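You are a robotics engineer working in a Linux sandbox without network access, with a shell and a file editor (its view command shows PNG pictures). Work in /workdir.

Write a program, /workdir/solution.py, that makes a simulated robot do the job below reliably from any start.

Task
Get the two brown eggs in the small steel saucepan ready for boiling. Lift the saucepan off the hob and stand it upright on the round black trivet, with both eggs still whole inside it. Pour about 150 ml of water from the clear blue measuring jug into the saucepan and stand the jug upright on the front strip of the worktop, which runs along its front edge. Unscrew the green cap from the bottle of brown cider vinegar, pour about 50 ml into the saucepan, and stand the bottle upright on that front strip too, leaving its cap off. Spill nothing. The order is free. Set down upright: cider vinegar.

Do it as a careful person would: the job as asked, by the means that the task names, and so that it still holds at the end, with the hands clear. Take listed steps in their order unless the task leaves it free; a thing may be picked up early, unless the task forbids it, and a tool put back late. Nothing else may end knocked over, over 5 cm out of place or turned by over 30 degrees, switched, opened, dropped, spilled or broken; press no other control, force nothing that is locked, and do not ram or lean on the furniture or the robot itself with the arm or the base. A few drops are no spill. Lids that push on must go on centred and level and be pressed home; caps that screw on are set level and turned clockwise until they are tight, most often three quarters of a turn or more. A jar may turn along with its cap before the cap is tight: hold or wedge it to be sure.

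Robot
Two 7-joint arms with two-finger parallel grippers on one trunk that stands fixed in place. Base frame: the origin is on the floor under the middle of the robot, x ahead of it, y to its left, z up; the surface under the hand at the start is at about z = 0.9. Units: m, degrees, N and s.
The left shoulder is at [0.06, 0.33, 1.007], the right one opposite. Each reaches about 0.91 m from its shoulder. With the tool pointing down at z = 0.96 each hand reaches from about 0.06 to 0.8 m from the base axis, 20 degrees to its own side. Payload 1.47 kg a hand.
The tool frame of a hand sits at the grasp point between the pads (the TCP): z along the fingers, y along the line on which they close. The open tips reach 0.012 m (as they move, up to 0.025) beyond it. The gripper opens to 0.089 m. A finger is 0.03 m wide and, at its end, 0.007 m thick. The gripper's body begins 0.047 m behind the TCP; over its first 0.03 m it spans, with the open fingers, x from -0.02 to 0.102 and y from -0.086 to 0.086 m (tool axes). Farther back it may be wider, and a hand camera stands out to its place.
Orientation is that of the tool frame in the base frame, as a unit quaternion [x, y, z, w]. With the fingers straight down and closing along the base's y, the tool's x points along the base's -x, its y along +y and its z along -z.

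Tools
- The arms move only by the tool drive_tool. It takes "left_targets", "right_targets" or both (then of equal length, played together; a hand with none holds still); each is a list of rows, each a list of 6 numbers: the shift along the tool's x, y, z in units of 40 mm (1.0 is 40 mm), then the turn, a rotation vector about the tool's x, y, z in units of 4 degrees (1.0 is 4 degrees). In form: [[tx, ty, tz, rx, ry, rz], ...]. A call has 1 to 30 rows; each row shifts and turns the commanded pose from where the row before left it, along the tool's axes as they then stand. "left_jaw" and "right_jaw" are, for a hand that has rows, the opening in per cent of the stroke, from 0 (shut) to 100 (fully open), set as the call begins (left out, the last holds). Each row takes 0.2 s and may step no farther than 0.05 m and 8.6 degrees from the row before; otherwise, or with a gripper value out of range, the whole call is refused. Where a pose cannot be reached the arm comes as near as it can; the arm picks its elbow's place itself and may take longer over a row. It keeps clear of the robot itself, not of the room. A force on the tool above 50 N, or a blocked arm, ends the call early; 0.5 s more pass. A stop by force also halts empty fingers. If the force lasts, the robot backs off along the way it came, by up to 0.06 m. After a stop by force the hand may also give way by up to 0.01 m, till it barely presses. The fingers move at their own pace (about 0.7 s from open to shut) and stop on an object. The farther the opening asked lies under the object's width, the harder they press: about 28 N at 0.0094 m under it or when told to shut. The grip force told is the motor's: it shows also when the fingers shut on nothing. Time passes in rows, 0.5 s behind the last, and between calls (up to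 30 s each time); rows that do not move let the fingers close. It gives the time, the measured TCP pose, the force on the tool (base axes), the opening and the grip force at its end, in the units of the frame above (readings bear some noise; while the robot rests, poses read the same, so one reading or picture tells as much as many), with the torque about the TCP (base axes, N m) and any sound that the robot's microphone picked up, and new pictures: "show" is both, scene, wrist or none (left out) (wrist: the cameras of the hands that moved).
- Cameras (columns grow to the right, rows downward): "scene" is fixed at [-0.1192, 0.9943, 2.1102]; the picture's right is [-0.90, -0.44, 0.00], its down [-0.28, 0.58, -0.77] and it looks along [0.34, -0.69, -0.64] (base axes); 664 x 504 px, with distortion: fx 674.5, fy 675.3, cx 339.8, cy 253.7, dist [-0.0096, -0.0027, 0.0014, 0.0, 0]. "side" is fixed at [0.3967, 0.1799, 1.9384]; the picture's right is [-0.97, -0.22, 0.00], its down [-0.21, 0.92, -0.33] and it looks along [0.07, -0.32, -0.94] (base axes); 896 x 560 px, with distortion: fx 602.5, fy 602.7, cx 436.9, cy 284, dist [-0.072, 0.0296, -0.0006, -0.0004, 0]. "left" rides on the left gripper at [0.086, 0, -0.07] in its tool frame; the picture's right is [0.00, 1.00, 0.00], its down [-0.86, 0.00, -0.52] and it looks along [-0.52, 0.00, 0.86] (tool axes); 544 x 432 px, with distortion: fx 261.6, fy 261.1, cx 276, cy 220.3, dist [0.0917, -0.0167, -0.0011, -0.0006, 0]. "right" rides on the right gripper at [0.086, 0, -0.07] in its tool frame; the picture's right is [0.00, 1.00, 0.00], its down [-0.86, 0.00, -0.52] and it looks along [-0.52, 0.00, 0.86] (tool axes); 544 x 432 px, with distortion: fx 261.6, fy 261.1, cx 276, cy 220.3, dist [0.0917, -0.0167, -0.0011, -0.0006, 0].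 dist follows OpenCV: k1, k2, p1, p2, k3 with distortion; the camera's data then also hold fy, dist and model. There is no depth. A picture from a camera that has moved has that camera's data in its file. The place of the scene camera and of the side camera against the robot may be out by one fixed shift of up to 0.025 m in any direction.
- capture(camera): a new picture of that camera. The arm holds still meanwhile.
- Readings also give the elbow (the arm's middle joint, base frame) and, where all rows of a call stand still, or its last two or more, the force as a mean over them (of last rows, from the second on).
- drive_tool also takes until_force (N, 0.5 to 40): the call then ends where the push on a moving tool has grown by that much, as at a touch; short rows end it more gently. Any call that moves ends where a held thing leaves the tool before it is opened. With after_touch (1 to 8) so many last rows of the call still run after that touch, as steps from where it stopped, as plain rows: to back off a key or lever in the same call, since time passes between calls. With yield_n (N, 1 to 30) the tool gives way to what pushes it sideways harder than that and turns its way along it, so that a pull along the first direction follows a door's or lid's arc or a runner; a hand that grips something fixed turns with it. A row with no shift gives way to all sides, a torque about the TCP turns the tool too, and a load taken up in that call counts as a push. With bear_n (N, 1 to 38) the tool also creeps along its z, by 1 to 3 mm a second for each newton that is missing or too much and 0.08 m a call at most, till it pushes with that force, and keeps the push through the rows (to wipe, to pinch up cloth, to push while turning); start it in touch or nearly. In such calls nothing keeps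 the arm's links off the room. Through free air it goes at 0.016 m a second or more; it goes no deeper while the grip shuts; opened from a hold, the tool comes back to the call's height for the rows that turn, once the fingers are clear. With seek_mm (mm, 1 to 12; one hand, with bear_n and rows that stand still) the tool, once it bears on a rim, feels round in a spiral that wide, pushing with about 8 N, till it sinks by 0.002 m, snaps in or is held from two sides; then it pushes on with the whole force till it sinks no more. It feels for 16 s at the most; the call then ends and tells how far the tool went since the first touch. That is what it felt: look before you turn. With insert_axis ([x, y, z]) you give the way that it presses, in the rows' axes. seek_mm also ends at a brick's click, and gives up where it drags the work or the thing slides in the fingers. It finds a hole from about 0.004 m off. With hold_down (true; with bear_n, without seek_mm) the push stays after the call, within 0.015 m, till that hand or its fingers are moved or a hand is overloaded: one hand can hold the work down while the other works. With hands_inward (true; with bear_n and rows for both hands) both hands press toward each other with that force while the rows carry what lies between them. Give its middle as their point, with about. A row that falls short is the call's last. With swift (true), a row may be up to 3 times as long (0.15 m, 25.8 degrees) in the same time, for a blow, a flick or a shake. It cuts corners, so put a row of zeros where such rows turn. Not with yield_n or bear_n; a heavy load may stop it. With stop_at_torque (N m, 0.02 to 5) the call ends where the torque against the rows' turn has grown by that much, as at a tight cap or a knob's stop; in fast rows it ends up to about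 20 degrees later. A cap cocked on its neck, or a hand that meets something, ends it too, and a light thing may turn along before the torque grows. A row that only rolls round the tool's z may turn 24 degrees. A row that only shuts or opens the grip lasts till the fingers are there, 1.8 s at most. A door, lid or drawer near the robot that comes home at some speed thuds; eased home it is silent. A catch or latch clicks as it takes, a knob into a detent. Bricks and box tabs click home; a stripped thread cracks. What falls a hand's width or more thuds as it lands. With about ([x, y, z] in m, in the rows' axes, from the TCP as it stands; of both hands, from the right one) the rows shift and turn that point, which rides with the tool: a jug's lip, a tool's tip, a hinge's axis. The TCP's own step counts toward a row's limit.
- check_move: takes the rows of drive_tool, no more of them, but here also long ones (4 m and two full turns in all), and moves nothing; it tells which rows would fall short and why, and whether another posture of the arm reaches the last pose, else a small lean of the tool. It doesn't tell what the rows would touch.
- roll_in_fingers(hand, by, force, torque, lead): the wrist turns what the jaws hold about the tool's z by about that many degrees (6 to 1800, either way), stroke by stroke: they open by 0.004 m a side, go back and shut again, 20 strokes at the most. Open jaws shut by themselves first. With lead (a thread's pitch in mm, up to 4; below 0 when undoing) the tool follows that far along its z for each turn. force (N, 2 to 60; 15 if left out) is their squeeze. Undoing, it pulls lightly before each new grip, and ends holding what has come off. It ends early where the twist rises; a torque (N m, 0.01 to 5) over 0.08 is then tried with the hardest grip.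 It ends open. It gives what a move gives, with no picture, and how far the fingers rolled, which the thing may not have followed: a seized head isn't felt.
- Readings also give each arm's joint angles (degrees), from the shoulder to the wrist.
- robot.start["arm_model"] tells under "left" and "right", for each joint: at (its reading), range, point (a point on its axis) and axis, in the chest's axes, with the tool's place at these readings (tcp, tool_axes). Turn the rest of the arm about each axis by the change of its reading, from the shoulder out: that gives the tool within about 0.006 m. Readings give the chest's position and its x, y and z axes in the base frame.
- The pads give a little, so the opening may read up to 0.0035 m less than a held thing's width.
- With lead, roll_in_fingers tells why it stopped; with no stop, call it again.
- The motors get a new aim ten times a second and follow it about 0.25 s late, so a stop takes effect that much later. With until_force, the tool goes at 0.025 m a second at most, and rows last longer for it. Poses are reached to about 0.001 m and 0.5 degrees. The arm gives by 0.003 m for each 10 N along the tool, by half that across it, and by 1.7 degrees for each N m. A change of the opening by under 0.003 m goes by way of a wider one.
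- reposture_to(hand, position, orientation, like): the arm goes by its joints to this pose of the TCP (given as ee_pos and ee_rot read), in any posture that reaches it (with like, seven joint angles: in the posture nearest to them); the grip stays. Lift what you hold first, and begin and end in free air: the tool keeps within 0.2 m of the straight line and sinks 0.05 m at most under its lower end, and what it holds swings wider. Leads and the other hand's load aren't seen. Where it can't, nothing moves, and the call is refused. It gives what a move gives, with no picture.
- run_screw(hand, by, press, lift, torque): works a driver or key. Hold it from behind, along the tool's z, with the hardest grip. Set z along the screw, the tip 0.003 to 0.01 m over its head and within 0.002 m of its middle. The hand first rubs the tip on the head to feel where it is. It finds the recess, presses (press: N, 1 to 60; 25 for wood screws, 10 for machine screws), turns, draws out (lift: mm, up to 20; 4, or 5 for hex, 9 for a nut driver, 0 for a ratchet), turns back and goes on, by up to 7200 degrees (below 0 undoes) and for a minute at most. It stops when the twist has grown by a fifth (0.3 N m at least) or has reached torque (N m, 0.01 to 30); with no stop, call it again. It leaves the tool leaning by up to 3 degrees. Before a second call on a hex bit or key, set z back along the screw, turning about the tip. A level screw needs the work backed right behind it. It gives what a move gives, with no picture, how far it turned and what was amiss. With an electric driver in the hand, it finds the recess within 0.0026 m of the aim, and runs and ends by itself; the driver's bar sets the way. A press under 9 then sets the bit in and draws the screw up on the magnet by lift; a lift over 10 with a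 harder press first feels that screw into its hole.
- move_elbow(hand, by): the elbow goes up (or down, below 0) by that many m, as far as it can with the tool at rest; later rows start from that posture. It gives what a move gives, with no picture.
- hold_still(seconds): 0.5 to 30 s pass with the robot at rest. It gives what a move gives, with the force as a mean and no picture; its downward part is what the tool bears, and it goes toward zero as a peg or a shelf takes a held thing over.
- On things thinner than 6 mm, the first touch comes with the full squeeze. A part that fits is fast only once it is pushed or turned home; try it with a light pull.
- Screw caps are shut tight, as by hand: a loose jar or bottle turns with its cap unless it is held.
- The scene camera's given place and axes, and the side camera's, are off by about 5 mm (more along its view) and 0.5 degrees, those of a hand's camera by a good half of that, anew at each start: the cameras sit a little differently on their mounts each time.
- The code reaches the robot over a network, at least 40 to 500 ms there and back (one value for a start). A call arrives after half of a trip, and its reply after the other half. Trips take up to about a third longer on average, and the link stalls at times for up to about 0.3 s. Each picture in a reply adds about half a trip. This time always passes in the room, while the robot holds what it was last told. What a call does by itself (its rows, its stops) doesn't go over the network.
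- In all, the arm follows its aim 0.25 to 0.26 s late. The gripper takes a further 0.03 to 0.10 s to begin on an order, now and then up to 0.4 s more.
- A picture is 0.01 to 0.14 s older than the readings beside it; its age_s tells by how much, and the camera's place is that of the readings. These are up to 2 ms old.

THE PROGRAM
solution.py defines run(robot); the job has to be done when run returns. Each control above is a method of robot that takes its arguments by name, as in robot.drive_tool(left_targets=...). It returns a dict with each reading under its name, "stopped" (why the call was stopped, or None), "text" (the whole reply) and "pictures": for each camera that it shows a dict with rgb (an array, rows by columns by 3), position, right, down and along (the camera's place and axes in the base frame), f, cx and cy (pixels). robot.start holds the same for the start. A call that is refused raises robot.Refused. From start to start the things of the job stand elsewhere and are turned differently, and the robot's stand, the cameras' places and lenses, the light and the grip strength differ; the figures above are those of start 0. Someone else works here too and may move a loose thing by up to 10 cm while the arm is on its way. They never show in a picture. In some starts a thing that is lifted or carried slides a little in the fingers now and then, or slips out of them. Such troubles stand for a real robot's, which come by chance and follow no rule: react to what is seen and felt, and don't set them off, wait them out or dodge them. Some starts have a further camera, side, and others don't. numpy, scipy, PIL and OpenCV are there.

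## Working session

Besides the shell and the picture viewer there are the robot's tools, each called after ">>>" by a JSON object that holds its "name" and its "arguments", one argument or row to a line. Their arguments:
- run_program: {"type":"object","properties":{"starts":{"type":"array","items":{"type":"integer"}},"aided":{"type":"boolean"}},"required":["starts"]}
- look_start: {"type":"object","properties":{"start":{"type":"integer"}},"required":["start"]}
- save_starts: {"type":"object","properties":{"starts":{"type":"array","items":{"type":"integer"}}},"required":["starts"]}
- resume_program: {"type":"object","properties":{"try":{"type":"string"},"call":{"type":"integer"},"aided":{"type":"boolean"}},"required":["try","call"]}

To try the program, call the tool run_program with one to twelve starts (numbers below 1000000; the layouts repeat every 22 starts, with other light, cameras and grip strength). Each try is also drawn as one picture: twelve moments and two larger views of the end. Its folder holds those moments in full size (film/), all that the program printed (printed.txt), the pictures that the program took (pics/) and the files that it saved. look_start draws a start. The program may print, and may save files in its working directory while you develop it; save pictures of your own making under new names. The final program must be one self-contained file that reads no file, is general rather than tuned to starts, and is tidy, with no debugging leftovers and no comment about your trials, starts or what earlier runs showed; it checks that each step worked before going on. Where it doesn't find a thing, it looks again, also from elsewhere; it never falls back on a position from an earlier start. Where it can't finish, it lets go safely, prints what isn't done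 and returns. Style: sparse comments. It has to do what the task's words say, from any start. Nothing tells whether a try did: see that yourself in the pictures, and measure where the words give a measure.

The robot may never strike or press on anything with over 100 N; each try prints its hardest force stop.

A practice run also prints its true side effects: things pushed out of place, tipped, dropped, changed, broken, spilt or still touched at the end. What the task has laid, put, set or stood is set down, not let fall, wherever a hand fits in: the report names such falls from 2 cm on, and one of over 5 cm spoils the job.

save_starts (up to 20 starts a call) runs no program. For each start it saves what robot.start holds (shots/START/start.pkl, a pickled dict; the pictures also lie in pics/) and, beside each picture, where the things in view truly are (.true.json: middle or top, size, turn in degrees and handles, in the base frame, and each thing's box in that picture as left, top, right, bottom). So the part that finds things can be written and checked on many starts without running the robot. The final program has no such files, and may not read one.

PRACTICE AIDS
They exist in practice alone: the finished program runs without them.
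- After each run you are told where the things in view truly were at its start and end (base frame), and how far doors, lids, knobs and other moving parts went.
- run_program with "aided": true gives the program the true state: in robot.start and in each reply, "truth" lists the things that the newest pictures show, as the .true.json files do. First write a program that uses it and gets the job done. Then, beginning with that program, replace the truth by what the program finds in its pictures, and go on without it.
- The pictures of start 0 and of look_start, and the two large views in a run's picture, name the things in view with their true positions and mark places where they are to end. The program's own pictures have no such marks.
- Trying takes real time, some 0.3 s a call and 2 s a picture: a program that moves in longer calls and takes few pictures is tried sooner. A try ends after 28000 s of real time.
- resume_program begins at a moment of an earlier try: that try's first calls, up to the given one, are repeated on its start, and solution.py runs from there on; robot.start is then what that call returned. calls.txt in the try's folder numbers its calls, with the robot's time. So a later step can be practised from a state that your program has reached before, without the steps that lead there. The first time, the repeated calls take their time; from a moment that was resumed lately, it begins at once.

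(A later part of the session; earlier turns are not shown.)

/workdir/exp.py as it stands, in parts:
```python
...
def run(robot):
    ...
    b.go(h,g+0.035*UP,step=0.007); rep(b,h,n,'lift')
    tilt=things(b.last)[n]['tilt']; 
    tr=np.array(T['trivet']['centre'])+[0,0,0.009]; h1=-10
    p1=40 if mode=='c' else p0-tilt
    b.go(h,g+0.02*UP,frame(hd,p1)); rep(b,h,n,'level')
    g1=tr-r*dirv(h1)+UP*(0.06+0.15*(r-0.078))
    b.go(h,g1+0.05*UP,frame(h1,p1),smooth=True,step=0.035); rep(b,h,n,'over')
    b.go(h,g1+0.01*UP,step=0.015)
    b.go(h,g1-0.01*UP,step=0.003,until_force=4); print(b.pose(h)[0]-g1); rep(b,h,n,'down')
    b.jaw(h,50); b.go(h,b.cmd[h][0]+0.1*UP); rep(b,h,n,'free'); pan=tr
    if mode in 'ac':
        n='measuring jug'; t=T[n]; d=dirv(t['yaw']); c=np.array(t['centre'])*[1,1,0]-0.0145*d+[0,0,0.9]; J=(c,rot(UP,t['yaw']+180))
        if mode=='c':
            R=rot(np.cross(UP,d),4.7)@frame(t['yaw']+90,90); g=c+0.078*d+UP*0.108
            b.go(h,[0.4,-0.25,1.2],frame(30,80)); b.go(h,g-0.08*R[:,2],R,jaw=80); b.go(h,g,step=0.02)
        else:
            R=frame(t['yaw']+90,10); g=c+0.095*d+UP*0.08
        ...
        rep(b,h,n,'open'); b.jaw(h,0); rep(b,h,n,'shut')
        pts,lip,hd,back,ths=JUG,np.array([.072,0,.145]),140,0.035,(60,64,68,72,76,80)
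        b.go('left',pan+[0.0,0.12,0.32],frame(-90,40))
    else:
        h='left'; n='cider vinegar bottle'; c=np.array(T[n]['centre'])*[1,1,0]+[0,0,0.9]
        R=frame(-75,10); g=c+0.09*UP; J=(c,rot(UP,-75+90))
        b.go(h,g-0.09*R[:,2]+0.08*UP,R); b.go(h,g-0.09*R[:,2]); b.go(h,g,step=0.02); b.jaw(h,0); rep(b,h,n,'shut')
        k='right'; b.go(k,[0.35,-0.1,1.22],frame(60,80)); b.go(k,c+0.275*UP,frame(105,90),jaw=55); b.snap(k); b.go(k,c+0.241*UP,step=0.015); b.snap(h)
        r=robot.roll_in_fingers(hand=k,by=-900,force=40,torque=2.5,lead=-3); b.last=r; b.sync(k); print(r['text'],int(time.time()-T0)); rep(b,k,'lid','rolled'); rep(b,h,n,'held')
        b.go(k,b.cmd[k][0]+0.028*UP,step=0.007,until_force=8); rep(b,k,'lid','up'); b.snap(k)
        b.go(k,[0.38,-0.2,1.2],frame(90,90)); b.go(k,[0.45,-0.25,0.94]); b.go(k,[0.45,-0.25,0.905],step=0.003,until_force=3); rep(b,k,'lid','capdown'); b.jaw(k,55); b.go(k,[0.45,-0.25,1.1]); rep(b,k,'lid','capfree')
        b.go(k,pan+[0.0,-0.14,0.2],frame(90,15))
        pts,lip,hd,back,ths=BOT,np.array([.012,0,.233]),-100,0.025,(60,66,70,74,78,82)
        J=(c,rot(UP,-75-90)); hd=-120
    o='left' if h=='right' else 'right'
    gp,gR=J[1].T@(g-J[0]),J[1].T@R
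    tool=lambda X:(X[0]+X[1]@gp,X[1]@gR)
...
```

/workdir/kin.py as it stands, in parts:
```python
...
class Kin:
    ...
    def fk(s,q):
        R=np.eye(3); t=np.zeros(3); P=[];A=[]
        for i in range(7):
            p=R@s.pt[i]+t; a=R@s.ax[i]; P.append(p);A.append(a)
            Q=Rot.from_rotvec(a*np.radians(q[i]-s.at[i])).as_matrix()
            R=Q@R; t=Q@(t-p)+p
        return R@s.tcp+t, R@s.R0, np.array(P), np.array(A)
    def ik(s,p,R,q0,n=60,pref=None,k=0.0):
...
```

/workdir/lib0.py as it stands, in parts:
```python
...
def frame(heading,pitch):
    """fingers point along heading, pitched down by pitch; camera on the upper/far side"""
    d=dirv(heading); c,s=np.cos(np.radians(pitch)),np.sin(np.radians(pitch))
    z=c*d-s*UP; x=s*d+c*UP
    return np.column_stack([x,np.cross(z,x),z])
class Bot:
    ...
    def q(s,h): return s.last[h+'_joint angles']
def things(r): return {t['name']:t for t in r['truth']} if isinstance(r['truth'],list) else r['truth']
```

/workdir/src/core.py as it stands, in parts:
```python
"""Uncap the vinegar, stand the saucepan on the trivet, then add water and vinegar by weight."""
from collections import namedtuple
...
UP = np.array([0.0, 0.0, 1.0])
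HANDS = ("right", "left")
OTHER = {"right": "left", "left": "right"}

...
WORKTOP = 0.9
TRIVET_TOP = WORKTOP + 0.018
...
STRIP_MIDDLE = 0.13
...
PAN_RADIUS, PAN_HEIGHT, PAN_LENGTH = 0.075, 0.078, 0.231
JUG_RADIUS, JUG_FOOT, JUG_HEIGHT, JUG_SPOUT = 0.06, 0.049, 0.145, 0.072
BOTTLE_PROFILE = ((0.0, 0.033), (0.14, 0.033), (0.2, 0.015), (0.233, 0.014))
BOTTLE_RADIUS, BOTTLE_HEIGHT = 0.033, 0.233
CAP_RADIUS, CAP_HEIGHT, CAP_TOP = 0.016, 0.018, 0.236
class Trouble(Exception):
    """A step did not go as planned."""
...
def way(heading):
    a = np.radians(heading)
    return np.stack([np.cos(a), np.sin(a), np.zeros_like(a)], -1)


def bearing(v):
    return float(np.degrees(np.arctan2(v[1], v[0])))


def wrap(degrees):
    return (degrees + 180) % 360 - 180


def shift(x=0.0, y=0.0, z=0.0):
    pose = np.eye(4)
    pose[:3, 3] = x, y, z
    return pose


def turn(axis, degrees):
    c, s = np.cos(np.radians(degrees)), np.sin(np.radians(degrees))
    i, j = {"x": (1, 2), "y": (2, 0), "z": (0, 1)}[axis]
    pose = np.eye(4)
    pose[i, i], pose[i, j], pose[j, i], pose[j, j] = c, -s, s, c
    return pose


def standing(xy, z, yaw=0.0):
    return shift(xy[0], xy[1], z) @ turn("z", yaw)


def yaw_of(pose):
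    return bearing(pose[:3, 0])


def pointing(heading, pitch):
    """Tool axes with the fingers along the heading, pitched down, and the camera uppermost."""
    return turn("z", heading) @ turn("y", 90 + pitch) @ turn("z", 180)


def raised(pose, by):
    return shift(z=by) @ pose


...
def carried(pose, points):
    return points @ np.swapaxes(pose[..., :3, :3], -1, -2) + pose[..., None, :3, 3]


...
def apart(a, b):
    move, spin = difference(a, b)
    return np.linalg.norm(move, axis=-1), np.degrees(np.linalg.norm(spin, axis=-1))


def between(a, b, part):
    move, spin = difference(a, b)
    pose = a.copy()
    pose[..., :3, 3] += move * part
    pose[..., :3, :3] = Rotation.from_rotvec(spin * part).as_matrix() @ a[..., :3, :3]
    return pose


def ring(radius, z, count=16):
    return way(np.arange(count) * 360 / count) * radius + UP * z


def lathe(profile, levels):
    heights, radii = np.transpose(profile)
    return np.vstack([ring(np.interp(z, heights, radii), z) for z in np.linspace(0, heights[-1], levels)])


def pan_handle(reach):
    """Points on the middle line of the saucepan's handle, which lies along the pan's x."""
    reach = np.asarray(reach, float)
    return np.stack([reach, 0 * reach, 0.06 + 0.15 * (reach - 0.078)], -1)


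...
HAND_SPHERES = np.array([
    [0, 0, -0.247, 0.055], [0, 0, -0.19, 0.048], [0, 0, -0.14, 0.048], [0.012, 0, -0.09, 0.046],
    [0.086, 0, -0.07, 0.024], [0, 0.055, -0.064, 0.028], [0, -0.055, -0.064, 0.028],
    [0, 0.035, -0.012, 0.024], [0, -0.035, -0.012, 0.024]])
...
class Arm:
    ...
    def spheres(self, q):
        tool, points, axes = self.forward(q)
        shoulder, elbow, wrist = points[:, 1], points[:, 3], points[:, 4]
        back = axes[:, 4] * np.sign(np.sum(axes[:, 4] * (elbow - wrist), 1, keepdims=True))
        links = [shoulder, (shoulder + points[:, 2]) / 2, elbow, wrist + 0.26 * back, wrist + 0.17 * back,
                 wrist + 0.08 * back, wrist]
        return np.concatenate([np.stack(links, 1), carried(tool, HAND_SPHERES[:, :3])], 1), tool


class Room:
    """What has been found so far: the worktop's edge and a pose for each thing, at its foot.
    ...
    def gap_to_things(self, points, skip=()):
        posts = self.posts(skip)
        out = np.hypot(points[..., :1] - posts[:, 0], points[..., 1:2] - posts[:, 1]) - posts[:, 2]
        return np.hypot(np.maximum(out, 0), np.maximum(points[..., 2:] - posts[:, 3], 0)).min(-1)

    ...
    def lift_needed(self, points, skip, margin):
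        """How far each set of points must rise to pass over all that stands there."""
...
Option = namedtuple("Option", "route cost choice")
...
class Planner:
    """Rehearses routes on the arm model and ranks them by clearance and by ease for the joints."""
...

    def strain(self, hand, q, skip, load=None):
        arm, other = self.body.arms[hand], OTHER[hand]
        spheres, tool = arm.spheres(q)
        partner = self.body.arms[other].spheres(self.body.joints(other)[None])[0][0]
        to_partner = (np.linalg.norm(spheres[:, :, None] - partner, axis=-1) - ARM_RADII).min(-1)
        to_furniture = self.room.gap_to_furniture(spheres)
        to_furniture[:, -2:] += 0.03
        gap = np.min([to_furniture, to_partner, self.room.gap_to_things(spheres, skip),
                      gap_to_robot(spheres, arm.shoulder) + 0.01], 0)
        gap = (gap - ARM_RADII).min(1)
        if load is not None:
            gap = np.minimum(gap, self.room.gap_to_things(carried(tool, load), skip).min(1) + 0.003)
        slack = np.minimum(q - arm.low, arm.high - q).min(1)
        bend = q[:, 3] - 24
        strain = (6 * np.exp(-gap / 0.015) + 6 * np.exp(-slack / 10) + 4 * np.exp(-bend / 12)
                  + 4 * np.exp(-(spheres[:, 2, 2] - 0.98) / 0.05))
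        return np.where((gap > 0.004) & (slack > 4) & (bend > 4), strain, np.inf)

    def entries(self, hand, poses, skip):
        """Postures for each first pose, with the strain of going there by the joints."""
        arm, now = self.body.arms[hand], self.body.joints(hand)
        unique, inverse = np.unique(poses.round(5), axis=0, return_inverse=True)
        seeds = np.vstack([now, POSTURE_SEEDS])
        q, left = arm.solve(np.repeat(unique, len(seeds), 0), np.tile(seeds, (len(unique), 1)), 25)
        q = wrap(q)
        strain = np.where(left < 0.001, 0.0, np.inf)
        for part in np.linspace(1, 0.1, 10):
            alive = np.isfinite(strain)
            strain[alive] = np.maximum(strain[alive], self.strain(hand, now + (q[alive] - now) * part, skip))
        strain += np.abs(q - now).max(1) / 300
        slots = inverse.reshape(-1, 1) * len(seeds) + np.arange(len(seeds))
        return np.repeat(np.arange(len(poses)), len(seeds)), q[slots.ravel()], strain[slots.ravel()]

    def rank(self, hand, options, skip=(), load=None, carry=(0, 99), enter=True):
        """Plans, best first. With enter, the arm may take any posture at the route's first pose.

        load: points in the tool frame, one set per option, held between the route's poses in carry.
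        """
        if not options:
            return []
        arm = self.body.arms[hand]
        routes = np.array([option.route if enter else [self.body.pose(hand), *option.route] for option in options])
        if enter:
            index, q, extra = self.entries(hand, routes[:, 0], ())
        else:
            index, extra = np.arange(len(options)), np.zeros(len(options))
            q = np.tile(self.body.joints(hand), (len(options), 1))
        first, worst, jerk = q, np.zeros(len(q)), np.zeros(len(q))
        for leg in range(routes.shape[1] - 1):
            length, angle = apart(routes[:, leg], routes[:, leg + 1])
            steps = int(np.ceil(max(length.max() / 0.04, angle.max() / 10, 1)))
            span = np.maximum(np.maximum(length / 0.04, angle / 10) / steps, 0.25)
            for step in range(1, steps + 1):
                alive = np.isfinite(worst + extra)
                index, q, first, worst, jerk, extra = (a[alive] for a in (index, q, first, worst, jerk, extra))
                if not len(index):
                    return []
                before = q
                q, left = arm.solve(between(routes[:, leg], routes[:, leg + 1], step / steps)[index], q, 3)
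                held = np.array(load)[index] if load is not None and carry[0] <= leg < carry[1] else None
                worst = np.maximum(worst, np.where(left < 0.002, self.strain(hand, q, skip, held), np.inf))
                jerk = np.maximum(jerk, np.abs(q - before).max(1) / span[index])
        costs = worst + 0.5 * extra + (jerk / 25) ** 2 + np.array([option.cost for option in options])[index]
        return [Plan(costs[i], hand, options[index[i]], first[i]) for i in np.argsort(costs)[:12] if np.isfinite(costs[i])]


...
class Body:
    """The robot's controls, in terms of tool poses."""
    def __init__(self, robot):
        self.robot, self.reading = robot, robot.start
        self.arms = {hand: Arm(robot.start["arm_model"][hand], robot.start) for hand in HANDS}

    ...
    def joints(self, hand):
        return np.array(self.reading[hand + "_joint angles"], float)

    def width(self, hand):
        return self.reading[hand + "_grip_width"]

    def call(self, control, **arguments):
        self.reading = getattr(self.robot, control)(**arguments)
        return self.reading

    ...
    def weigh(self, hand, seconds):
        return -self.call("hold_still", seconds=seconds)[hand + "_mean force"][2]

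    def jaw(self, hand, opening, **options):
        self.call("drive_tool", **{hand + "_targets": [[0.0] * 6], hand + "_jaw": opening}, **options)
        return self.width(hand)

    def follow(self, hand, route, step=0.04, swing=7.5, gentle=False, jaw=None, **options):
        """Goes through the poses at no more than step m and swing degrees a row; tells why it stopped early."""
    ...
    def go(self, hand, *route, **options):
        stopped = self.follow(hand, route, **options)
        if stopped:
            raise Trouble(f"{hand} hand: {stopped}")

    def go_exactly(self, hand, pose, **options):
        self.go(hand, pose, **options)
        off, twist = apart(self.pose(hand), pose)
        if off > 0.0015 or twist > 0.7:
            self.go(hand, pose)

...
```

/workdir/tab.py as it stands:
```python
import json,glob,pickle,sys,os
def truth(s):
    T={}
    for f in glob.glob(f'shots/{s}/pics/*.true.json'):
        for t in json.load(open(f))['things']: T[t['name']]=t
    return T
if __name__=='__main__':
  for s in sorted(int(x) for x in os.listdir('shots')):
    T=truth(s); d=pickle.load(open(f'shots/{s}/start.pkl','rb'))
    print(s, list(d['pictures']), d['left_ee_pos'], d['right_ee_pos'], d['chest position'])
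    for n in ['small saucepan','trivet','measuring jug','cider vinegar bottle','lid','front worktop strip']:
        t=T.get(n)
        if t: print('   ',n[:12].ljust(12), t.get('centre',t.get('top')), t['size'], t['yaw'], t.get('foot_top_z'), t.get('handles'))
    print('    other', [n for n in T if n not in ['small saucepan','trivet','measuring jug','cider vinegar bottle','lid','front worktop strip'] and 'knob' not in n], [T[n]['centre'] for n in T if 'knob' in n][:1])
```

```bash
cd /workdir; python3 - <<'E'
s=open('src/core.py').read()
s=s.replace('''    def strain(self, hand, q, skip, load=None):
        arm, other = self.body.arms[hand], OTHER[hand]
        spheres, tool = arm.spheres(q)
        partner = self.body.arms[other].spheres(self.body.joints(other)[None])[0][0]
''','''    def strain(self, hand, q, skip=()):
        arm, other = self.body.arms[hand], OTHER[hand]
        spheres, partner = arm.spheres(q), self.body.spheres(other)
''')
s=s.replace('''        if load is not None:
            gap = np.minimum(gap, self.room.gap_to_things(carried(tool, load), skip).min(1) + 0.003)
''','')
s=s.replace("carried(tool, HAND_SPHERES[:, :3])], 1), tool","carried(tool, HAND_SPHERES[:, :3])], 1)")
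s=s.replace("def entries(self, hand, poses, skip):","def entries(self, hand, poses):").replace("now + (q[alive] - now) * part, skip))","now + (q[alive] - now) * part))")
s=s.replace('''    def rank(self, hand, options, skip=(), load=None, carry=(0, 99), enter=True):
        """Plans, best first. With enter, the arm may take any posture at the route's first pose.

        load: points in the tool frame, one set per option, held between the route's poses in carry.
        """''','''    def rank(self, hand, options, skip=(), enter=True):
        """Plans, best first. With enter, the arm may take any posture at the route's first pose."""''')
s=s.replace("routes[:, 0], ())","routes[:, 0])")
s=s.replace('''                held = np.array(load)[index] if load is not None and carry[0] <= leg < carry[1] else None
''','').replace("self.strain(hand, q, skip, held)","self.strain(hand, q, skip)")
s=s.replace('''    def width(self, hand):''','''    def spheres(self, hand):
        return self.arms[hand].spheres(self.joints(hand)[None])[0]

    def width(self, hand):''')
open('src/core.py','w').write(s)
E
cat > src/job.py <<'E'


# ---------------------------------------------------------------- holds and paths

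OUTLINES = {
    "pan": np.vstack([ring(PAN_RADIUS, 0, 24), pan_handle(np.linspace(0.09, PAN_LENGTH, 8)) - 0.008 * UP]),
    "jug": np.vstack([lathe(((0, JUG_FOOT), (JUG_HEIGHT, JUG_RADIUS)), 9),
                      [[-JUG_SPOUT, 0, JUG_HEIGHT], [-0.064, 0, 0.125], [0.1, 0, 0.025], [0.075, 0, 0.02]]]),
    "bottle": lathe(BOTTLE_PROFILE, 14),
    "cap": ring(CAP_RADIUS, 0)}

# A hold on a thing whose frame is turned by yaw: the tool's pose in that frame, the opening to come
# with (per cent), the width once shut, and the way out as shifts in that frame.
Grip = namedtuple("Grip", "name yaw tool jaw width exit")

# A vessel pours along its -x. The lip stands back from the pan's middle, first upright and then tipped.
# Up to dry_tilt nothing flows; beyond it no more than flow ml for each degree.
Vessel = namedtuple("Vessel", "liquid amount lip back dry_tilt last_tilt flow")
VESSELS = {"jug": Vessel("water", 150, (-JUG_SPOUT, 0, JUG_HEIGHT), (0.11, 0.035), 54, 84, 12.5),
           "bottle": Vessel("vinegar", 50, (-0.012, 0, BOTTLE_HEIGHT), (0.13, 0.025), 72, 98, 25)}
NEWTON_PER_ML = 0.00981
LEAST_WEIGHT = 1.2


def pan_grip():
    """The handle's tail bears on the gripper's body, which keeps the pan level."""
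    return Grip("pan", 0, shift(*pan_handle(0.11)) @ pointing(180, 47.5), 50, 0.026, [0.045 * UP, 0.1 * UP])


def jug_grip(side):
    """From above, with one finger inside the wall and one outside the handle."""
    tool = shift(0.078, 0, 0.108) @ turn("y", 4.7) @ pointing(90 * side, 90)
    return Grip("jug", 0, tool, 80, 0.05, [-0.075 * tool[:3, 2], -0.15 * tool[:3, 2]])


def bottle_grip(heading, side):
    back = -0.09 * way(90 * side)
    return Grip("bottle", heading - 90 * side, shift(z=0.09) @ pointing(90 * side, 10), 100, 0.064,
                [back, back + 0.15 * UP])


def cap_grip(heading):
    return Grip("cap", heading, shift(z=CAP_HEIGHT + 0.005) @ pointing(0, 90), 55, 0.031, [0.03 * UP, 0.07 * UP])


def way_out(grip, foot):
    """The tool's poses from its hold on a thing that stands at foot to the pose from which it looks."""
    return [foot @ shift(*step) @ grip.tool for step in [0 * UP, *grip.exit]]


def low_path(room, name, start, end, keys=7):
    """Poses that take an upright thing from over start to over end, as low as is safe."""
    line = np.array([between(start, end, part) for part in np.linspace(0, 1, 4 * keys - 3)])
    lift = room.lift_needed(carried(line, OUTLINES[name]), (name,), 0.022)
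    return [raised(line[i], lift[max(i - 3, 0):i + 4].max()) for i in range(0, len(line), 4)]


def tipped(room, name, heading, tilt):
    """The pose of a vessel that is tipped toward the pan along the heading."""
    vessel = VESSELS[name]
    lip = room.things["pan"][:3, 3] - way(heading) * np.interp(tilt, (10, 45), vessel.back)
    pose = standing(lip, 0, heading + 180) @ turn("y", -tilt) @ shift(*np.negative(vessel.lip))
    return raised(pose, room.lift_needed(carried(pose, OUTLINES[name]), (name,), 0.018))


def crowding(room, name, foot, skip=()):
    """A cost for standing a thing close to others; infinite where it would touch them."""
    gap = room.gap_to_things(carried(foot, OUTLINES[name]) * (1, 1, 0), (name, *skip)).min()
    return 4 * np.exp(-gap / 0.04) if gap > 0.02 else np.inf


def distance(a, b):
    return float(np.hypot(*(a[:2, 3] - b[:2, 3])))


def best_first(*rankings):
    return sorted((plan for plans in rankings for plan in plans), key=lambda plan: plan.cost)


# ---------------------------------------------------------------- the job

Step = namedtuple("Step", "goal done do")


class Job:
    def __init__(self, robot):
        self.body, self.room = Body(robot), Room()
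        self.planner = Planner(self.body, self.room)
        self.eyes = Eyes(self.body, self.room)
        self.holds, self.lifted = {}, set()
        self.capped = True
        self.full, self.poured = {}, set()

    def place_of(self, grip):
        return self.room.things[grip.name] @ turn("z", grip.yaw)

    def in_hand(self, hand):
        return self.body.pose(hand) @ np.linalg.inv(self.holds[hand].tool)

    # ---- looking

    def go_to_any(self, hand, poses):
        options = [Option([pose], 0.3 * rank, None) for rank, pose in enumerate(poses)]
        self.body.enter(self.planner.rank(hand, options))

    def survey(self):
        """Finds everything afresh, from more places while something is missing."""
        pictures = []
        for x, y, z in ((0.41, 0.22, 1.29), (0.33, 0.4, 1.3), (0.45, 0.14, 1.33)):
            for hand in HANDS:
                at = shift(x, y * SIDE[hand], z)
                self.go_to_any(hand, [at @ pointing(0, 25), shift(-0.03, 0.04 * SIDE[hand]) @ at @ pointing(0, 25)])
                pictures.append(self.eyes.take(hand))
                self.body.follow(hand, [self.body.pose(hand) @ turn("y", -34)])
                pictures.append(self.eyes.take(hand))
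            missing = self.eyes.find_all(pictures, self.capped)
            if not missing:
                break
        else:
            raise Trouble("could not find " + ", ".join(missing))
        for hand in HANDS:
            self.stand_by(hand)

    def stand_by(self, hand):
        """Puts a hand aside, high up, where its camera sees the trivet."""
        trivet = self.room.things["trivet"][:3, 3]
        places = [np.array([x, trivet[1] + aside * SIDE[hand], 1.3]) for aside in (0.42, 0.5) for x in (0.33, 0.42)]
        self.go_to_any(hand, [shift(*at) @ pointing(bearing(trivet - at), pitch) for at in places for pitch in (35, 22)])

    def has_moved(self, hand, name):
        """Looks at a thing again with that hand's camera."""
        before = self.room.things[name]
        if not self.eyes.find(name, [self.eyes.take(hand)], self.capped):
            raise Trouble(f"lost sight of the {name}")
        off, twist = apart(before, self.room.things[name])
        return off > 0.015 or twist > 10

    def watch(self, hand, name):
        """As has_moved, but from afar: a small change is put down to the camera."""
        before = self.room.things[name]
        if self.has_moved(hand, name):
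            return True
        self.room.things[name] = before
        return False

    # ---- taking and setting down

    def reach(self, name, make_plans):
        """Brings a hand in front of a thing, with a new plan whenever the thing has moved."""
        for _ in range(4):
            plan = self.body.enter(make_plans())
            if not self.has_moved(plan.hand, name):
                return plan
        raise Trouble(f"the {name} does not stay in place")

    def take(self, hand, grip):
        self.body.go(hand, way_out(grip, self.place_of(grip))[1], jaw=grip.jaw)
        if self.has_moved(hand, grip.name):
            self.body.go(hand, self.body.pose(hand) + way_out(grip, self.place_of(grip))[2] - way_out(grip, self.place_of(grip))[1])
            raise Trouble(f"the {grip.name} has moved")
        grasp, near, _ = way_out(grip, self.place_of(grip))
        self.body.go_exactly(hand, near)
        self.holds[hand] = grip
        self.body.go(hand, grasp, step=0.01, until_force=6)
        if abs(self.body.jaw(hand, 0) - grip.width) > 0.006:
            raise Trouble(f"missed the {grip.name}")

    def lift(self, hand):
        self.lifted.add(hand)
        self.body.go(hand, raised(self.body.pose(hand), 0.02), step=0.006)
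        if not self.bears_load(hand):
            raise Trouble(f"the {self.holds[hand].name} did not come up")

    def bears_load(self, hand):
        grip = self.holds[hand]
        weight = self.body.weigh(hand, 1)
        return abs(self.body.width(hand) - grip.width) < 0.008 and (grip.name == "cap" or weight > LEAST_WEIGHT)

    def carry(self, hand, end):
        grip = self.holds[hand]
        path = low_path(self.room, grip.name, self.in_hand(hand), end)
        self.body.go(hand, *[pose @ grip.tool for pose in path], step=0.025, swing=6, gentle=True)

    def lower(self, hand, height):
        """Lowers what the hand holds till it stands; tells how far above that height this was."""
        clearance = self.in_hand(hand)[2, 3] - height
        if clearance > 0.035:
            self.body.go(hand, raised(self.body.pose(hand), 0.025 - clearance), step=0.02, gentle=True)
        depth = self.in_hand(hand)[2, 3] - height + 0.025
        self.body.follow(hand, [raised(self.body.pose(hand), -depth)], step=0.003, until_force=3.5)
        return self.in_hand(hand)[2, 3] - height

    def set_down(self, hand, foot):
        grip = self.holds[hand]
        above = self.lower(hand, foot[2, 3])
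        if not -0.012 < above < 0.02:
            raise Trouble(f"the {grip.name} did not come to stand where it should")
        rest = self.in_hand(hand)
        self.room.things[grip.name] = standing(rest[:2, 3], foot[2, 3], yaw_of(rest) * (grip.name in HANDLED))
        self.release(hand)

    def release(self, hand):
        foot, grip = self.in_hand(hand), self.holds.pop(hand)
        self.lifted.discard(hand)
        self.body.jaw(hand, grip.jaw)
        _, near, far = way_out(grip, foot)
        self.body.go(hand, near, step=0.015)
        self.body.go(hand, far)

    def stand_on_strip(self, hand, toward=None):
        """Stands what the hand holds on a free place on the front strip, near the y given or near by."""
        grip, here = self.holds[hand], self.in_hand(hand)
        toward = here[1, 3] if toward is None else toward
        options = []
        for depth, aside, spin in product((0, -0.035, 0.035), np.arange(-0.3, 0.31, 0.04), range(-120, 121, 40)):
            foot = standing((self.room.edge + STRIP_MIDDLE + depth, toward + aside), WORKTOP, yaw_of(here) + spin)
            cost = crowding(self.room, grip.name, foot) + 15 * abs(depth) + 4 * abs(aside) + abs(spin) / 200
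            if np.isfinite(cost):
                options.append(Option(None, cost, foot))
        options = sorted(options, key=lambda option: option.cost)[:120]
        for i, (_, cost, foot) in enumerate(options):
            path = low_path(self.room, grip.name, here, foot)
            options[i] = Option([pose @ grip.tool for pose in path] + way_out(grip, foot),
                                cost + 10 * (path[len(path) // 2][2, 3] - WORKTOP), foot)
        plans = self.planner.rank(hand, options, (grip.name,), enter=False)
        if not plans:
            raise Trouble(f"no free place for the {grip.name}")
        self.carry(hand, plans[0].option.choice)
        self.set_down(hand, plans[0].option.choice)
        self.has_moved(hand, grip.name)
        self.stand_by(hand)

    def grips_for(self, name, hand):
        if name == "jug":
            return [jug_grip(1), jug_grip(-1)]
        outward = bearing(self.room.things[name][:3, 3] - self.body.arms[hand].shoulder)
        return [bottle_grip(outward + by, side) for by in range(-75, 76, 15) for side in (1, -1)]

    def plans_to_take(self, name, hand):
        options = [Option(way_out(grip, self.place_of(grip))[::-1], 0, grip) for grip in self.grips_for(name, hand)]
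        return self.planner.rank(hand, options, (name,))

    def move_along_strip(self, name, toward=None):
        plan = self.reach(name, lambda: best_first(*(self.plans_to_take(name, hand) for hand in HANDS)))
        self.take(plan.hand, plan.option.choice)
        self.lift(plan.hand)
        self.stand_on_strip(plan.hand, toward)

    # ---- the cap

    def cap_on_bottle(self):
        return raised(self.room.things["bottle"], CAP_TOP - CAP_HEIGHT)

    def plans_to_unscrew(self, hand):
        """The hand looks down at the cap from two opposite sides before it closes on it."""
        options = []
        for heading, spin in product(range(0, 360, 30), (90, -90)):
            looks = [way_out(cap_grip(0), self.cap_on_bottle() @ turn("z", heading - spin * k)) for k in (2, 1, 0)]
            options.append(Option([look[2] for look in looks] + [looks[2][0]], 0, cap_grip(heading)))
        return self.planner.rank(hand, options, ("bottle",))

    def plans_to_steady(self):
        return best_first(*(self.plans_to_take("bottle", hand) for hand in HANDS if self.plans_to_unscrew(OTHER[hand])))

    def uncap(self):
        if not self.plans_to_steady():
            self.move_along_strip("bottle", self.room.things["trivet"][1, 3])
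        plan = self.reach("bottle", self.plans_to_steady)
        holder, opener = plan.hand, OTHER[plan.hand]
        self.take(holder, plan.option.choice)
        self.room.things["bottle"] = standing(self.in_hand(holder)[:2, 3], WORKTOP)

        route, _, grip = self.body.enter(self.plans_to_unscrew(opener)).option
        pictures = [self.eyes.take(opener)]
        self.body.go(opener, *route[1:3], jaw=grip.jaw)
        pictures.append(self.eyes.take(opener))
        if not self.eyes.centre_on_cap(pictures):
            raise Trouble("could not see the cap")
        grasp, near, _ = way_out(grip, self.cap_on_bottle() @ turn("z", grip.yaw))
        self.body.go_exactly(opener, near)
        self.holds[opener] = grip
        self.body.go(opener, grasp, step=0.01, until_force=6)
        self.unscrew(opener)
        self.body.go(opener, raised(self.body.pose(opener), 0.035), step=0.007, until_force=6)
        if not self.bears_load(opener):
            raise Trouble("the cap did not come off")
        self.capped = False
        self.lifted.add(opener)
        self.release(holder)
        self.stand_by(holder)
        self.stand_on_strip(opener, self.room.things["bottle"][1, 3] + 0.16 * SIDE[opener])

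    def unscrew(self, hand):
        for force in (40, 50, 60):
            reply = self.body.call("roll_in_fingers", hand=hand, by=-900, force=force, torque=2.5, lead=-3)
            if "come off" in reply["text"]:
                return
        raise Trouble("the cap does not unscrew")

    # ---- the saucepan

    def on_trivet(self, yaw):
        return standing(self.room.things["trivet"][:2, 3], TRIVET_TOP, yaw)

    def routes_to_trivet(self, start):
        grip, options = pan_grip(), []
        for spin in range(-90, 91, 15):
            foot = self.on_trivet(180 + spin)
            cost = crowding(self.room, "pan", foot, ("trivet",)) + abs(spin) / 45
            if np.isfinite(cost):
                path = low_path(self.room, "pan", start, foot)
                options.append(Option([pose @ grip.tool for pose in path] + way_out(grip, foot), cost, 180 + spin))
        return options

    def plans_for_pan(self):
        foot = self.room.things["pan"]
        options = [option._replace(route=way_out(pan_grip(), foot)[::-1] + option.route)
                   for option in self.routes_to_trivet(foot)]
        return best_first(*(self.planner.rank(hand, options, ("pan",)) for hand in HANDS))

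    def move_pan(self):
        plan = self.reach("pan", self.plans_for_pan)
        hand, yaw = plan.hand, plan.option.choice
        self.watch(OTHER[hand], "trivet")
        self.take(hand, pan_grip())
        self.lift(hand)
        for _ in range(4):
            self.carry(hand, self.on_trivet(yaw))
            if not self.watch(OTHER[hand], "trivet"):
                break
            plans = self.planner.rank(hand, self.routes_to_trivet(self.in_hand(hand)), ("pan",), enter=False)
            yaw = plans[0].option.choice if plans else yaw
        self.set_down(hand, self.on_trivet(yaw))
        self.has_moved(hand, "pan")
        self.stand_by(hand)

    def pan_is_placed(self):
        return distance(self.room.things["pan"], self.room.things["trivet"]) < 0.025

    # ---- pouring

    def pour_route(self, grip, start, heading):
        tilts = np.linspace(0, VESSELS[grip.name].last_tilt, 6)
        poses = [tipped(self.room, grip.name, heading, tilt) for tilt in tilts]
        path = low_path(self.room, grip.name, start, poses[0])
        cost = 10 * (max(pose[2, 3] for pose in path + poses[:1]) - WORKTOP) + 2 * distance(start, poses[0])
        return Option([pose @ grip.tool for pose in path + poses], cost, (grip, heading))

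    def plans_to_pour(self, name):
        rankings = []
        for hand in HANDS:
            options = []
            for grip, heading in product(self.grips_for(name, hand), range(0, 360, 15 if name == "jug" else 20)):
                foot = self.place_of(grip)
                if name == "jug" or abs(wrap(heading + 180 - grip.yaw)) < 70:
                    option = self.pour_route(grip, foot, heading)
                    options.append(option._replace(route=way_out(grip, foot)[::-1] + option.route))
            rankings.append(self.planner.rank(hand, options, (name,)))
        return best_first(*rankings)

    def pour(self, name):
        plan = self.reach(name, lambda: self.plans_to_pour(name))
        hand, (grip, heading), home = plan.hand, plan.option.choice, self.room.things[name][1, 3]
        self.take(hand, grip)
        self.lift(hand)
        if name not in self.full:
            self.full[name] = np.mean([self.body.weigh(hand, 30) for _ in range(2)])
        self.watch(OTHER[hand], "pan")
        self.carry(hand, tipped(self.room, name, heading, 0))
        if self.watch(OTHER[hand], "pan"):
            raise Trouble("the pan has moved")
        self.dose(hand, heading)
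        self.stand_on_strip(hand, home)

    def dose(self, hand, heading):
        """Tips the vessel in steps, and weighs it after each, till enough has gone into the pan."""
        name = self.holds[hand].name
        vessel = VESSELS[name]
        try:
            tilt = self.tip(hand, heading, 0, vessel.dry_tilt, 3)
            while (missing := self.still_to_pour(hand)) > 4:
                if tilt >= vessel.last_tilt:
                    raise Trouble(f"not enough {vessel.liquid} comes out")
                tilt = self.tip(hand, heading, tilt, tilt + np.clip(0.85 * missing / vessel.flow, 0.3, 8), 0.8)
                self.body.call("hold_still", seconds=3)
            self.poured.add(name)
        finally:
            if self.bears_load(hand):
                self.tip(hand, heading, np.degrees(np.arccos(min(self.in_hand(hand)[2, 2], 1))), 0, 4)

    def tip(self, hand, heading, start, end, swing):
        grip = self.holds[hand]
        tilts = np.linspace(start, end, int(abs(end - start) / 5) + 2)[1:]
        route = [tipped(self.room, grip.name, heading, tilt) @ grip.tool for tilt in tilts]
        self.body.go(hand, *route, step=0.02, swing=swing, gentle=True)
        return end

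    def still_to_pour(self, hand):
        """In ml. The less is missing, the longer the weighing."""
        name = self.holds[hand].name
        for seconds, enough in ((4, 40), (15, 20), (30, 0)):
            weight = self.body.weigh(hand, seconds)
            if weight < LEAST_WEIGHT:
                raise Trouble(f"the {name} has left the hand")
            missing = VESSELS[name].amount - (self.full[name] - weight) / NEWTON_PER_ML
            if missing > enough:
                break
        return missing

    def is_on_strip(self, name):
        return abs(self.room.things[name][0, 3] - self.room.edge - STRIP_MIDDLE) < 0.06

    # ---- all steps

    def steps(self):
        return [
            Step("unscrew the cap", lambda: not self.capped, self.uncap),
            Step("stand the saucepan on the trivet", self.pan_is_placed, self.move_pan),
            Step("pour the water", lambda: "jug" in self.poured, lambda: self.pour("jug")),
            Step("stand the jug on the strip", lambda: self.is_on_strip("jug"), lambda: self.move_along_strip("jug")),
            Step("pour the vinegar", lambda: "bottle" in self.poured, lambda: self.pour("bottle")),
            Step("stand the bottle on the strip", lambda: self.is_on_strip("bottle"),
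                 lambda: self.move_along_strip("bottle"))]

    def free_hands(self):
        """Stands up whatever is still carried, lets go and backs away."""
        for hand in sorted(self.holds, key=lambda hand: hand in self.lifted):
            try:
                if hand in self.lifted and self.bears_load(hand):
                    if self.holds[hand].name != "pan":
                        self.stand_on_strip(hand)
                        continue
                    self.lower(hand, WORKTOP)
            except Trouble as trouble:
                print(trouble)
                if hand in self.lifted:
                    self.lower(hand, WORKTOP)
            if hand in self.holds:
                self.release(hand)

    def work(self):
        """Does the first open step, over and over; after trouble, and at the end, it looks at everything again."""
        fresh = False
        for _ in range(8):
            try:
                self.free_hands()
                self.survey()
                fresh = True
                for step in self.steps():
                    if not step.done():
                        fresh = False
                        step.do()
                        if not step.done():
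                            raise Trouble(f"failed to {step.goal}")
                if fresh:
                    return []
            except (Trouble, self.body.robot.Refused) as trouble:
                print("Trying again:", trouble)
        try:
            self.free_hands()
        except (Trouble, self.body.robot.Refused) as trouble:
            print(trouble)
        return [step.goal for step in self.steps() if self.room.edge is None or not step.done()]


def run(robot):
    undone = Job(robot).work()
    print("Not done: " + "; ".join(undone) if undone else "The eggs are ready for boiling.")
E
sed -i 's/^OTHER = {"right": "left", "left": "right"}/&\nSIDE = {"right": -1, "left": 1}\nHANDLED = ("pan", "jug")/' src/core.py
cat > src/aided.py <<'E'


TRUE_NAMES = {"pan": "small saucepan", "trivet": "trivet", "jug": "measuring jug", "bottle": "cider vinegar bottle", "cap": "lid"}
_rng = np.random.default_rng(1)


def true_pose(truth, name):
    t = {t["name"]: t for t in truth}.get(TRUE_NAMES[name])
    if t is None:
        return None
    back, half = {"pan": (0.078, 0.046), "trivet": (0, 0.009), "jug": (0.0145, 0.072), "bottle": (0, 0.116), "cap": (0, 0.009)}[name]
    at = np.array(t["centre"]) - back * way(t["yaw"])
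    return standing(at, at[2] - half, t["yaw"] * (name in HANDLED))


class Eyes:
    def __init__(self, body, room):
        self.body, self.room = body, room

    def take(self, hand):
        reply = self.body.robot.capture(camera=hand)
        return reply["truth"]

    def find(self, name, pictures, capped):
        poses = [p for p in (true_pose(t, name) for t in pictures) if p is not None]
        if not poses:
            return False
        self.room.things[name] = shift(*_rng.normal(0, 0.002, 2)) @ poses[-1]
        return True

    def centre_on_cap(self, pictures):
        pose = true_pose(pictures[-1], "cap")
        self.room.things["bottle"] = standing(pose[:2, 3] + _rng.normal(0, 0.001, 2), WORKTOP)
        return True

    def find_all(self, pictures, capped):
        for truth in pictures:
            for t in truth:
                if t["name"] == "front worktop strip":
                    self.room.edge = t["top"][0] - 0.13
        missing = [n for n in ("trivet", "pan", "jug", "bottle") if not self.find(n, pictures, capped)]
        return [m for m in missing if m not in self.room.things] + ["edge"] * (self.room.edge is None)
E
cat > src/dev.py <<'E'


import json as _json, sys as _sys, time as _time, traceback as _traceback


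class Logged:
    def __init__(self, robot):
        self._robot, self.start, self.Refused = robot, robot.start, robot.Refused
        self._file, self._n, self._t0 = open("log.jsonl", "w"), 0, _time.time()
        self._write("start", {}, robot.start)

    def _write(self, name, args, reply):
        stack = [f.name for f in _traceback.extract_stack()[:-2] if f.name not in ("<module>", "run", "call", "work", "<lambda>", "<listcomp>", "control", "_run")][-5:]
        args = {k: (len(v) if k.endswith("targets") else v) for k, v in args.items()}
        keep = {k: v for k, v in reply.items() if k not in ("pictures", "text", "arm_model", "truth", "chest axes", "chest position")}
        truth = {t["name"]: [t.get("centre", t.get("top")), t.get("yaw"), t.get("tilt")] for t in reply.get("truth", []) if "knob" not in t["name"]}
        self._file.write(_json.dumps(dict(n=self._n, real=round(_time.time() - self._t0), call=name, args=args, stack=stack, reply=keep, truth=truth, text=reply.get("text", "") if name not in ("capture", "hold_still", "start") else ""), default=lambda o: np.asarray(o).tolist()) + "\n")
        self._file.flush()

    def note(self, **what):
        self._file.write(_json.dumps(dict(n=self._n, note=what), default=lambda o: np.asarray(o).round(4).tolist()) + "\n")

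    def __getattr__(self, name):
        def control(**args):
            try:
                reply = getattr(self._robot, name)(**args)
            except self.Refused as e:
                self.note(refused=name, why=str(e), args=args)
                raise
            self._n += 1
            self._write(name, args, reply)
            return reply
        return control


_run = run


def run(robot):
    _run(Logged(robot))
E
cat > build.sh <<'E'
#!/bin/sh
cd /workdir
case $1 in
aided) cat src/core.py src/aided.py src/job.py src/dev.py > ${2:-solution.py};;
dev) cat src/core.py src/vision.py src/job.py src/dev.py > ${2:-solution.py};;
final) cat src/core.py src/vision.py src/job.py > ${2:-solution.py};;
esac
E
chmod +x build.sh
cat > fake.py <<'E'
"""kinematic stand-in robot with crude object handling, for testing the planner offline"""
import pickle, numpy as np
from kin import *
from tab import truth
class Fake:
    class Refused(Exception): pass
    def __init__(s,n,S,verbose=False,jitter=0,seed=0):
        s.S=S; s.start=pickle.load(open(f'shots/{n}/start.pkl','rb')); s.t=0; s.v=verbose
        T={**(truth(n+22) if n+22<40 else {}),**truth(n)}; s.strip=T['front worktop strip']
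        s.obj={k:S.true_pose(list(T.values()),k) for k in S.TRUE_NAMES}
        rng=np.random.default_rng(seed)
        if jitter:
            for _ in range(100):
                k=rng.choice(['jug','bottle','trivet','pan']); a=rng.uniform(0,360); P=S.shift(*(S.way(a)*rng.uniform(.05,jitter)))@s.obj[k]
                room=S.Room(); room.things={m:p for m,p in s.obj.items() if m not in(k,'cap')}
                rad={'jug':.105,'bottle':.035,'trivet':.09,'pan':.08}[k]
                if room.gap_to_things(P[:3,3][None]*[1,1,0])[0]>rad+.01 and (k=='pan' or -0.08<P[0,3]-s.strip['top'][0]<0.1): break
            s.obj[k]=P; s.moved=(k,round(a))
            if k=='bottle': s.obj['cap']=S.raised(P,.218)
        s.K={h:Kin(s.start['arm_model'][h]) for h in('left','right')}; s.q={h:np.array(s.start[h+'_joint angles']) for h in s.K}
        s.c={h:s.K[h].fk(s.q[h])[:2] for h in s.K}; s.w={h:.089 for h in s.K}; s.held={}; s.mass={'pan':6.1,'jug':4.1,'bottle':7.33,'cap':.03}; s.log=[]; s.capped=True
    def T(s,h):
        p,R=s.K[h].fk(s.q[h])[:2]; M=np.eye(4); M[:3,:3]=R; M[:3,3]=p; return M
    def reply(s,stopped=None):
        r=dict(s.start); r['time']=s.t; r['stopped']=stopped; r['text']=''
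        for h in s.K:
            p,R,P,A=s.K[h].fk(s.q[h]); r[h+'_ee_pos']=p; r[h+'_ee_rot']=Rot.from_matrix(R).as_quat(); r[h+'_joint angles']=[float(v) for v in s.q[h].round(1)]
            r[h+'_mean force']=[0,0,-s.mass[s.held[h][0]] if h in s.held else 0]; r[h+'_grip_width']=s.w[h]
        r['truth']=[s.strip]
        for k,P in s.obj.items():
            back, half = {"pan": (0.078, 0.046), "trivet": (0, 0.009), "jug": (0.0145, 0.072), "bottle": (0, 0.116), "cap": (0, 0.009)}[k]
            r['truth'].append(dict(name=s.S.TRUE_NAMES[k],centre=(P@[back,0,half,1])[:3],yaw=s.S.yaw_of(P)))
        return r
    def drive_tool(s,**k):
        for h in s.K:
            j=k.get(h+'_jaw')
            if j==0:
                p=s.T(h)[:3,3]; d={n:np.linalg.norm((s.obj[n]@np.r_[g,1])[:3]-p) for n,g in dict(pan=[.11,0,.065],jug=[.078,0,.108],bottle=[0,0,.09]).items()}; n=min(d,key=d.get)
                s.w[h]=dict(pan=.026,jug=.05,bottle=.064)[n] if d[n]<.015 else 0
                if s.w[h]: s.held[h]=(n,np.linalg.inv(s.T(h))@s.obj[n])
            elif j is not None: s.w[h]=.089*j/100; s.held.pop(h,None)
            worst=0
            for row in k.get(h+'_targets',[]):
                assert np.linalg.norm(row[:3])<=1.25 and np.linalg.norm(row[3:])<=2.15,row
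                p,R=s.c[h]; s.c[h]=(p+R@np.array(row[:3])*0.04,R@Rot.from_rotvec(np.radians(row[3:])*4).as_matrix())
                s.q[h],e=s.K[h].ik(*s.c[h],s.q[h]); worst=max(worst,e); s.t+=0.2
                if h in s.held:
                    n,G=s.held[h]; P=s.obj[n]=s.T(h)@G; tilt=np.degrees(np.arccos(min(P[2,2],1)))
                    if n=='bottle' and s.capped: s.obj['cap']=s.S.raised(P,.218)
                    if n=='jug': s.mass[n]=min(s.mass[n],4.1-(tilt-61)*.108)
                    if n=='bottle': s.mass[n]=min(s.mass[n],7.33-(tilt-82)*.18)
                    if k.get('until_force') and P[2,3]<(.918 if n=='pan' else .9) and s.c[h][0][2]<p[2]: return s.reply('force')
            if worst>0.002: s.log.append(f'BAD {h} {worst:.3f} {s.q[h].round()}')
        s.t+=0.8; return s.reply()
    def reposture_to(s,hand,position,orientation,like):
        s.c[hand]=(np.array(position),Rot.from_quat(orientation).as_matrix()); q0=s.q[hand]
        a=s.T(hand)[:3,3]; b=np.array(position); pts=np.array([s.K[hand].fk(q0+(np.array(like)-q0)*u)[0] for u in np.linspace(0,1,20)])
        u=np.clip((pts-a)@(b-a)/max((b-a)@(b-a),1e-9),0,1); off=np.linalg.norm(pts-a-u[:,None]*(b-a),axis=1).max(); sink=min(a[2],b[2])-pts[:,2].min()
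        if off>.2 or sink>.05: s.log.append(f'wide {hand} {off:.2f} {sink:.2f}')
        s.q[hand],e=s.K[hand].ik(*s.c[hand],like); s.t+=3; return s.reply()
    def hold_still(s,seconds): s.t+=seconds+0.9; return s.reply()
    def capture(s,camera): s.t+=0.4; return s.reply()
    def roll_in_fingers(s,hand,**k):
        s.w[hand]=.031; s.held[hand]=('cap',np.linalg.inv(s.T(hand))@s.obj['cap']); s.capped=False; s.t+=22; r=s.reply(); r['text']='come off'; return r
E
cat > tplan.py <<'E'
import sys,os,time,importlib.util,numpy as np
os.environ['OMP_NUM_THREADS']='1'
np.set_printoptions(precision=2,suppress=True,linewidth=200)
os.system(f'cat src/core.py src/aided.py src/job.py > tmp/s{os.getpid()}.py')
sp=importlib.util.spec_from_file_location('S',f'tmp/s{os.getpid()}.py'); S=importlib.util.module_from_spec(sp); sp.loader.exec_module(S); os.remove(f'tmp/s{os.getpid()}.py')
from fake import Fake
V=int(os.environ.get('V',0)); J=float(os.environ.get('J',0))
enter=S.Body.enter
def ent(self,plans):
    p=enter(self,plans); c=p.option.choice
    if c is not None:
        d=(f'{c.name} y{c.yaw:.0f}' if isinstance(c,S.Grip) else f'{c[0].name} y{c[0].yaw:.0f} hd{c[1]}' if isinstance(c,tuple) else f'pan {c}')
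        notes.append(f'{p.hand[0]}:{d} c{p.cost:.1f}'+(f' {p.posture.round()}' if V else ''))
    elif V>1 or p.cost>3: notes.append(f'({p.hand[0]} {p.cost:.1f} {p.posture.round() if V else ""})')
    return p
S.Body.enter=ent
for a in sys.argv[1:]:
    n=int(a); notes=[]; t=time.time(); f=Fake(n%22,S,jitter=J,seed=n); job=S.Job(f); un=job.work()
    print(n,getattr(f,'moved',''),'UNDONE %s'%un if un else 'ok',f'sim {f.t:.0f} cpu {time.time()-t:.0f}',('\n   ' if V else ' | ').join(notes),f.log,flush=True)
E
V=2 python3 tplan.py 0
```

```text
0  ok sim 727 cpu 28 (r 0.3 [-26. -67.  26. 137.  35.  42. -11.])
   (l 0.3 [-26. -67.  26. 137.  35.  42. -11.])
   (r 0.2 [ 58. -45. -69.  74.  16. 119. -77.])
   (l 0.1 [ 18. -37. -35. 104.  36. 105. -81.])
   r:bottle y8 c0.6 [  46.  -11.  -23.  128.   84.   70. -116.]
   l:cap y90 c0.7 [ 35.  -9.  -3.  85.  -0. 103. -58.]
   (r 0.2 [ 54. -36. -76.  73.  24. 123. -85.])
   (l 0.3 [ 51. -57. -40. 107.  14.  93. -59.])
   r:pan 165 c1.4 [ 18.  14.   4.  93. -22.  34.  31.]
   (r 0.3 [ 63. -53. -62.  74.   8. 117. -69.])
   r:jug y0 hd120 c1.3 [ 93. -41. -68.  84. -37. 112. -44.]
   (r 0.1 [ 63. -53. -62.  74.   8. 117. -69.])
   l:bottle y-16 hd200 c4.1 [ 88. -68. -73. 122.  16.  73. -85.]
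   (l 0.2 [ 51. -57. -40. 107.  14.  93. -59.])
   (r 0.2 [ -4. -60.  17. 139.   4.  35.  12.])
   (l 0.2 [-12. -62.  21. 139.  15.  36.   4.])
   (r 0.2 [ 63. -53. -63.  74.   8. 118. -69.])
   (l 0.1 [ 44. -52. -40. 107.  20.  94. -64.]) []
```

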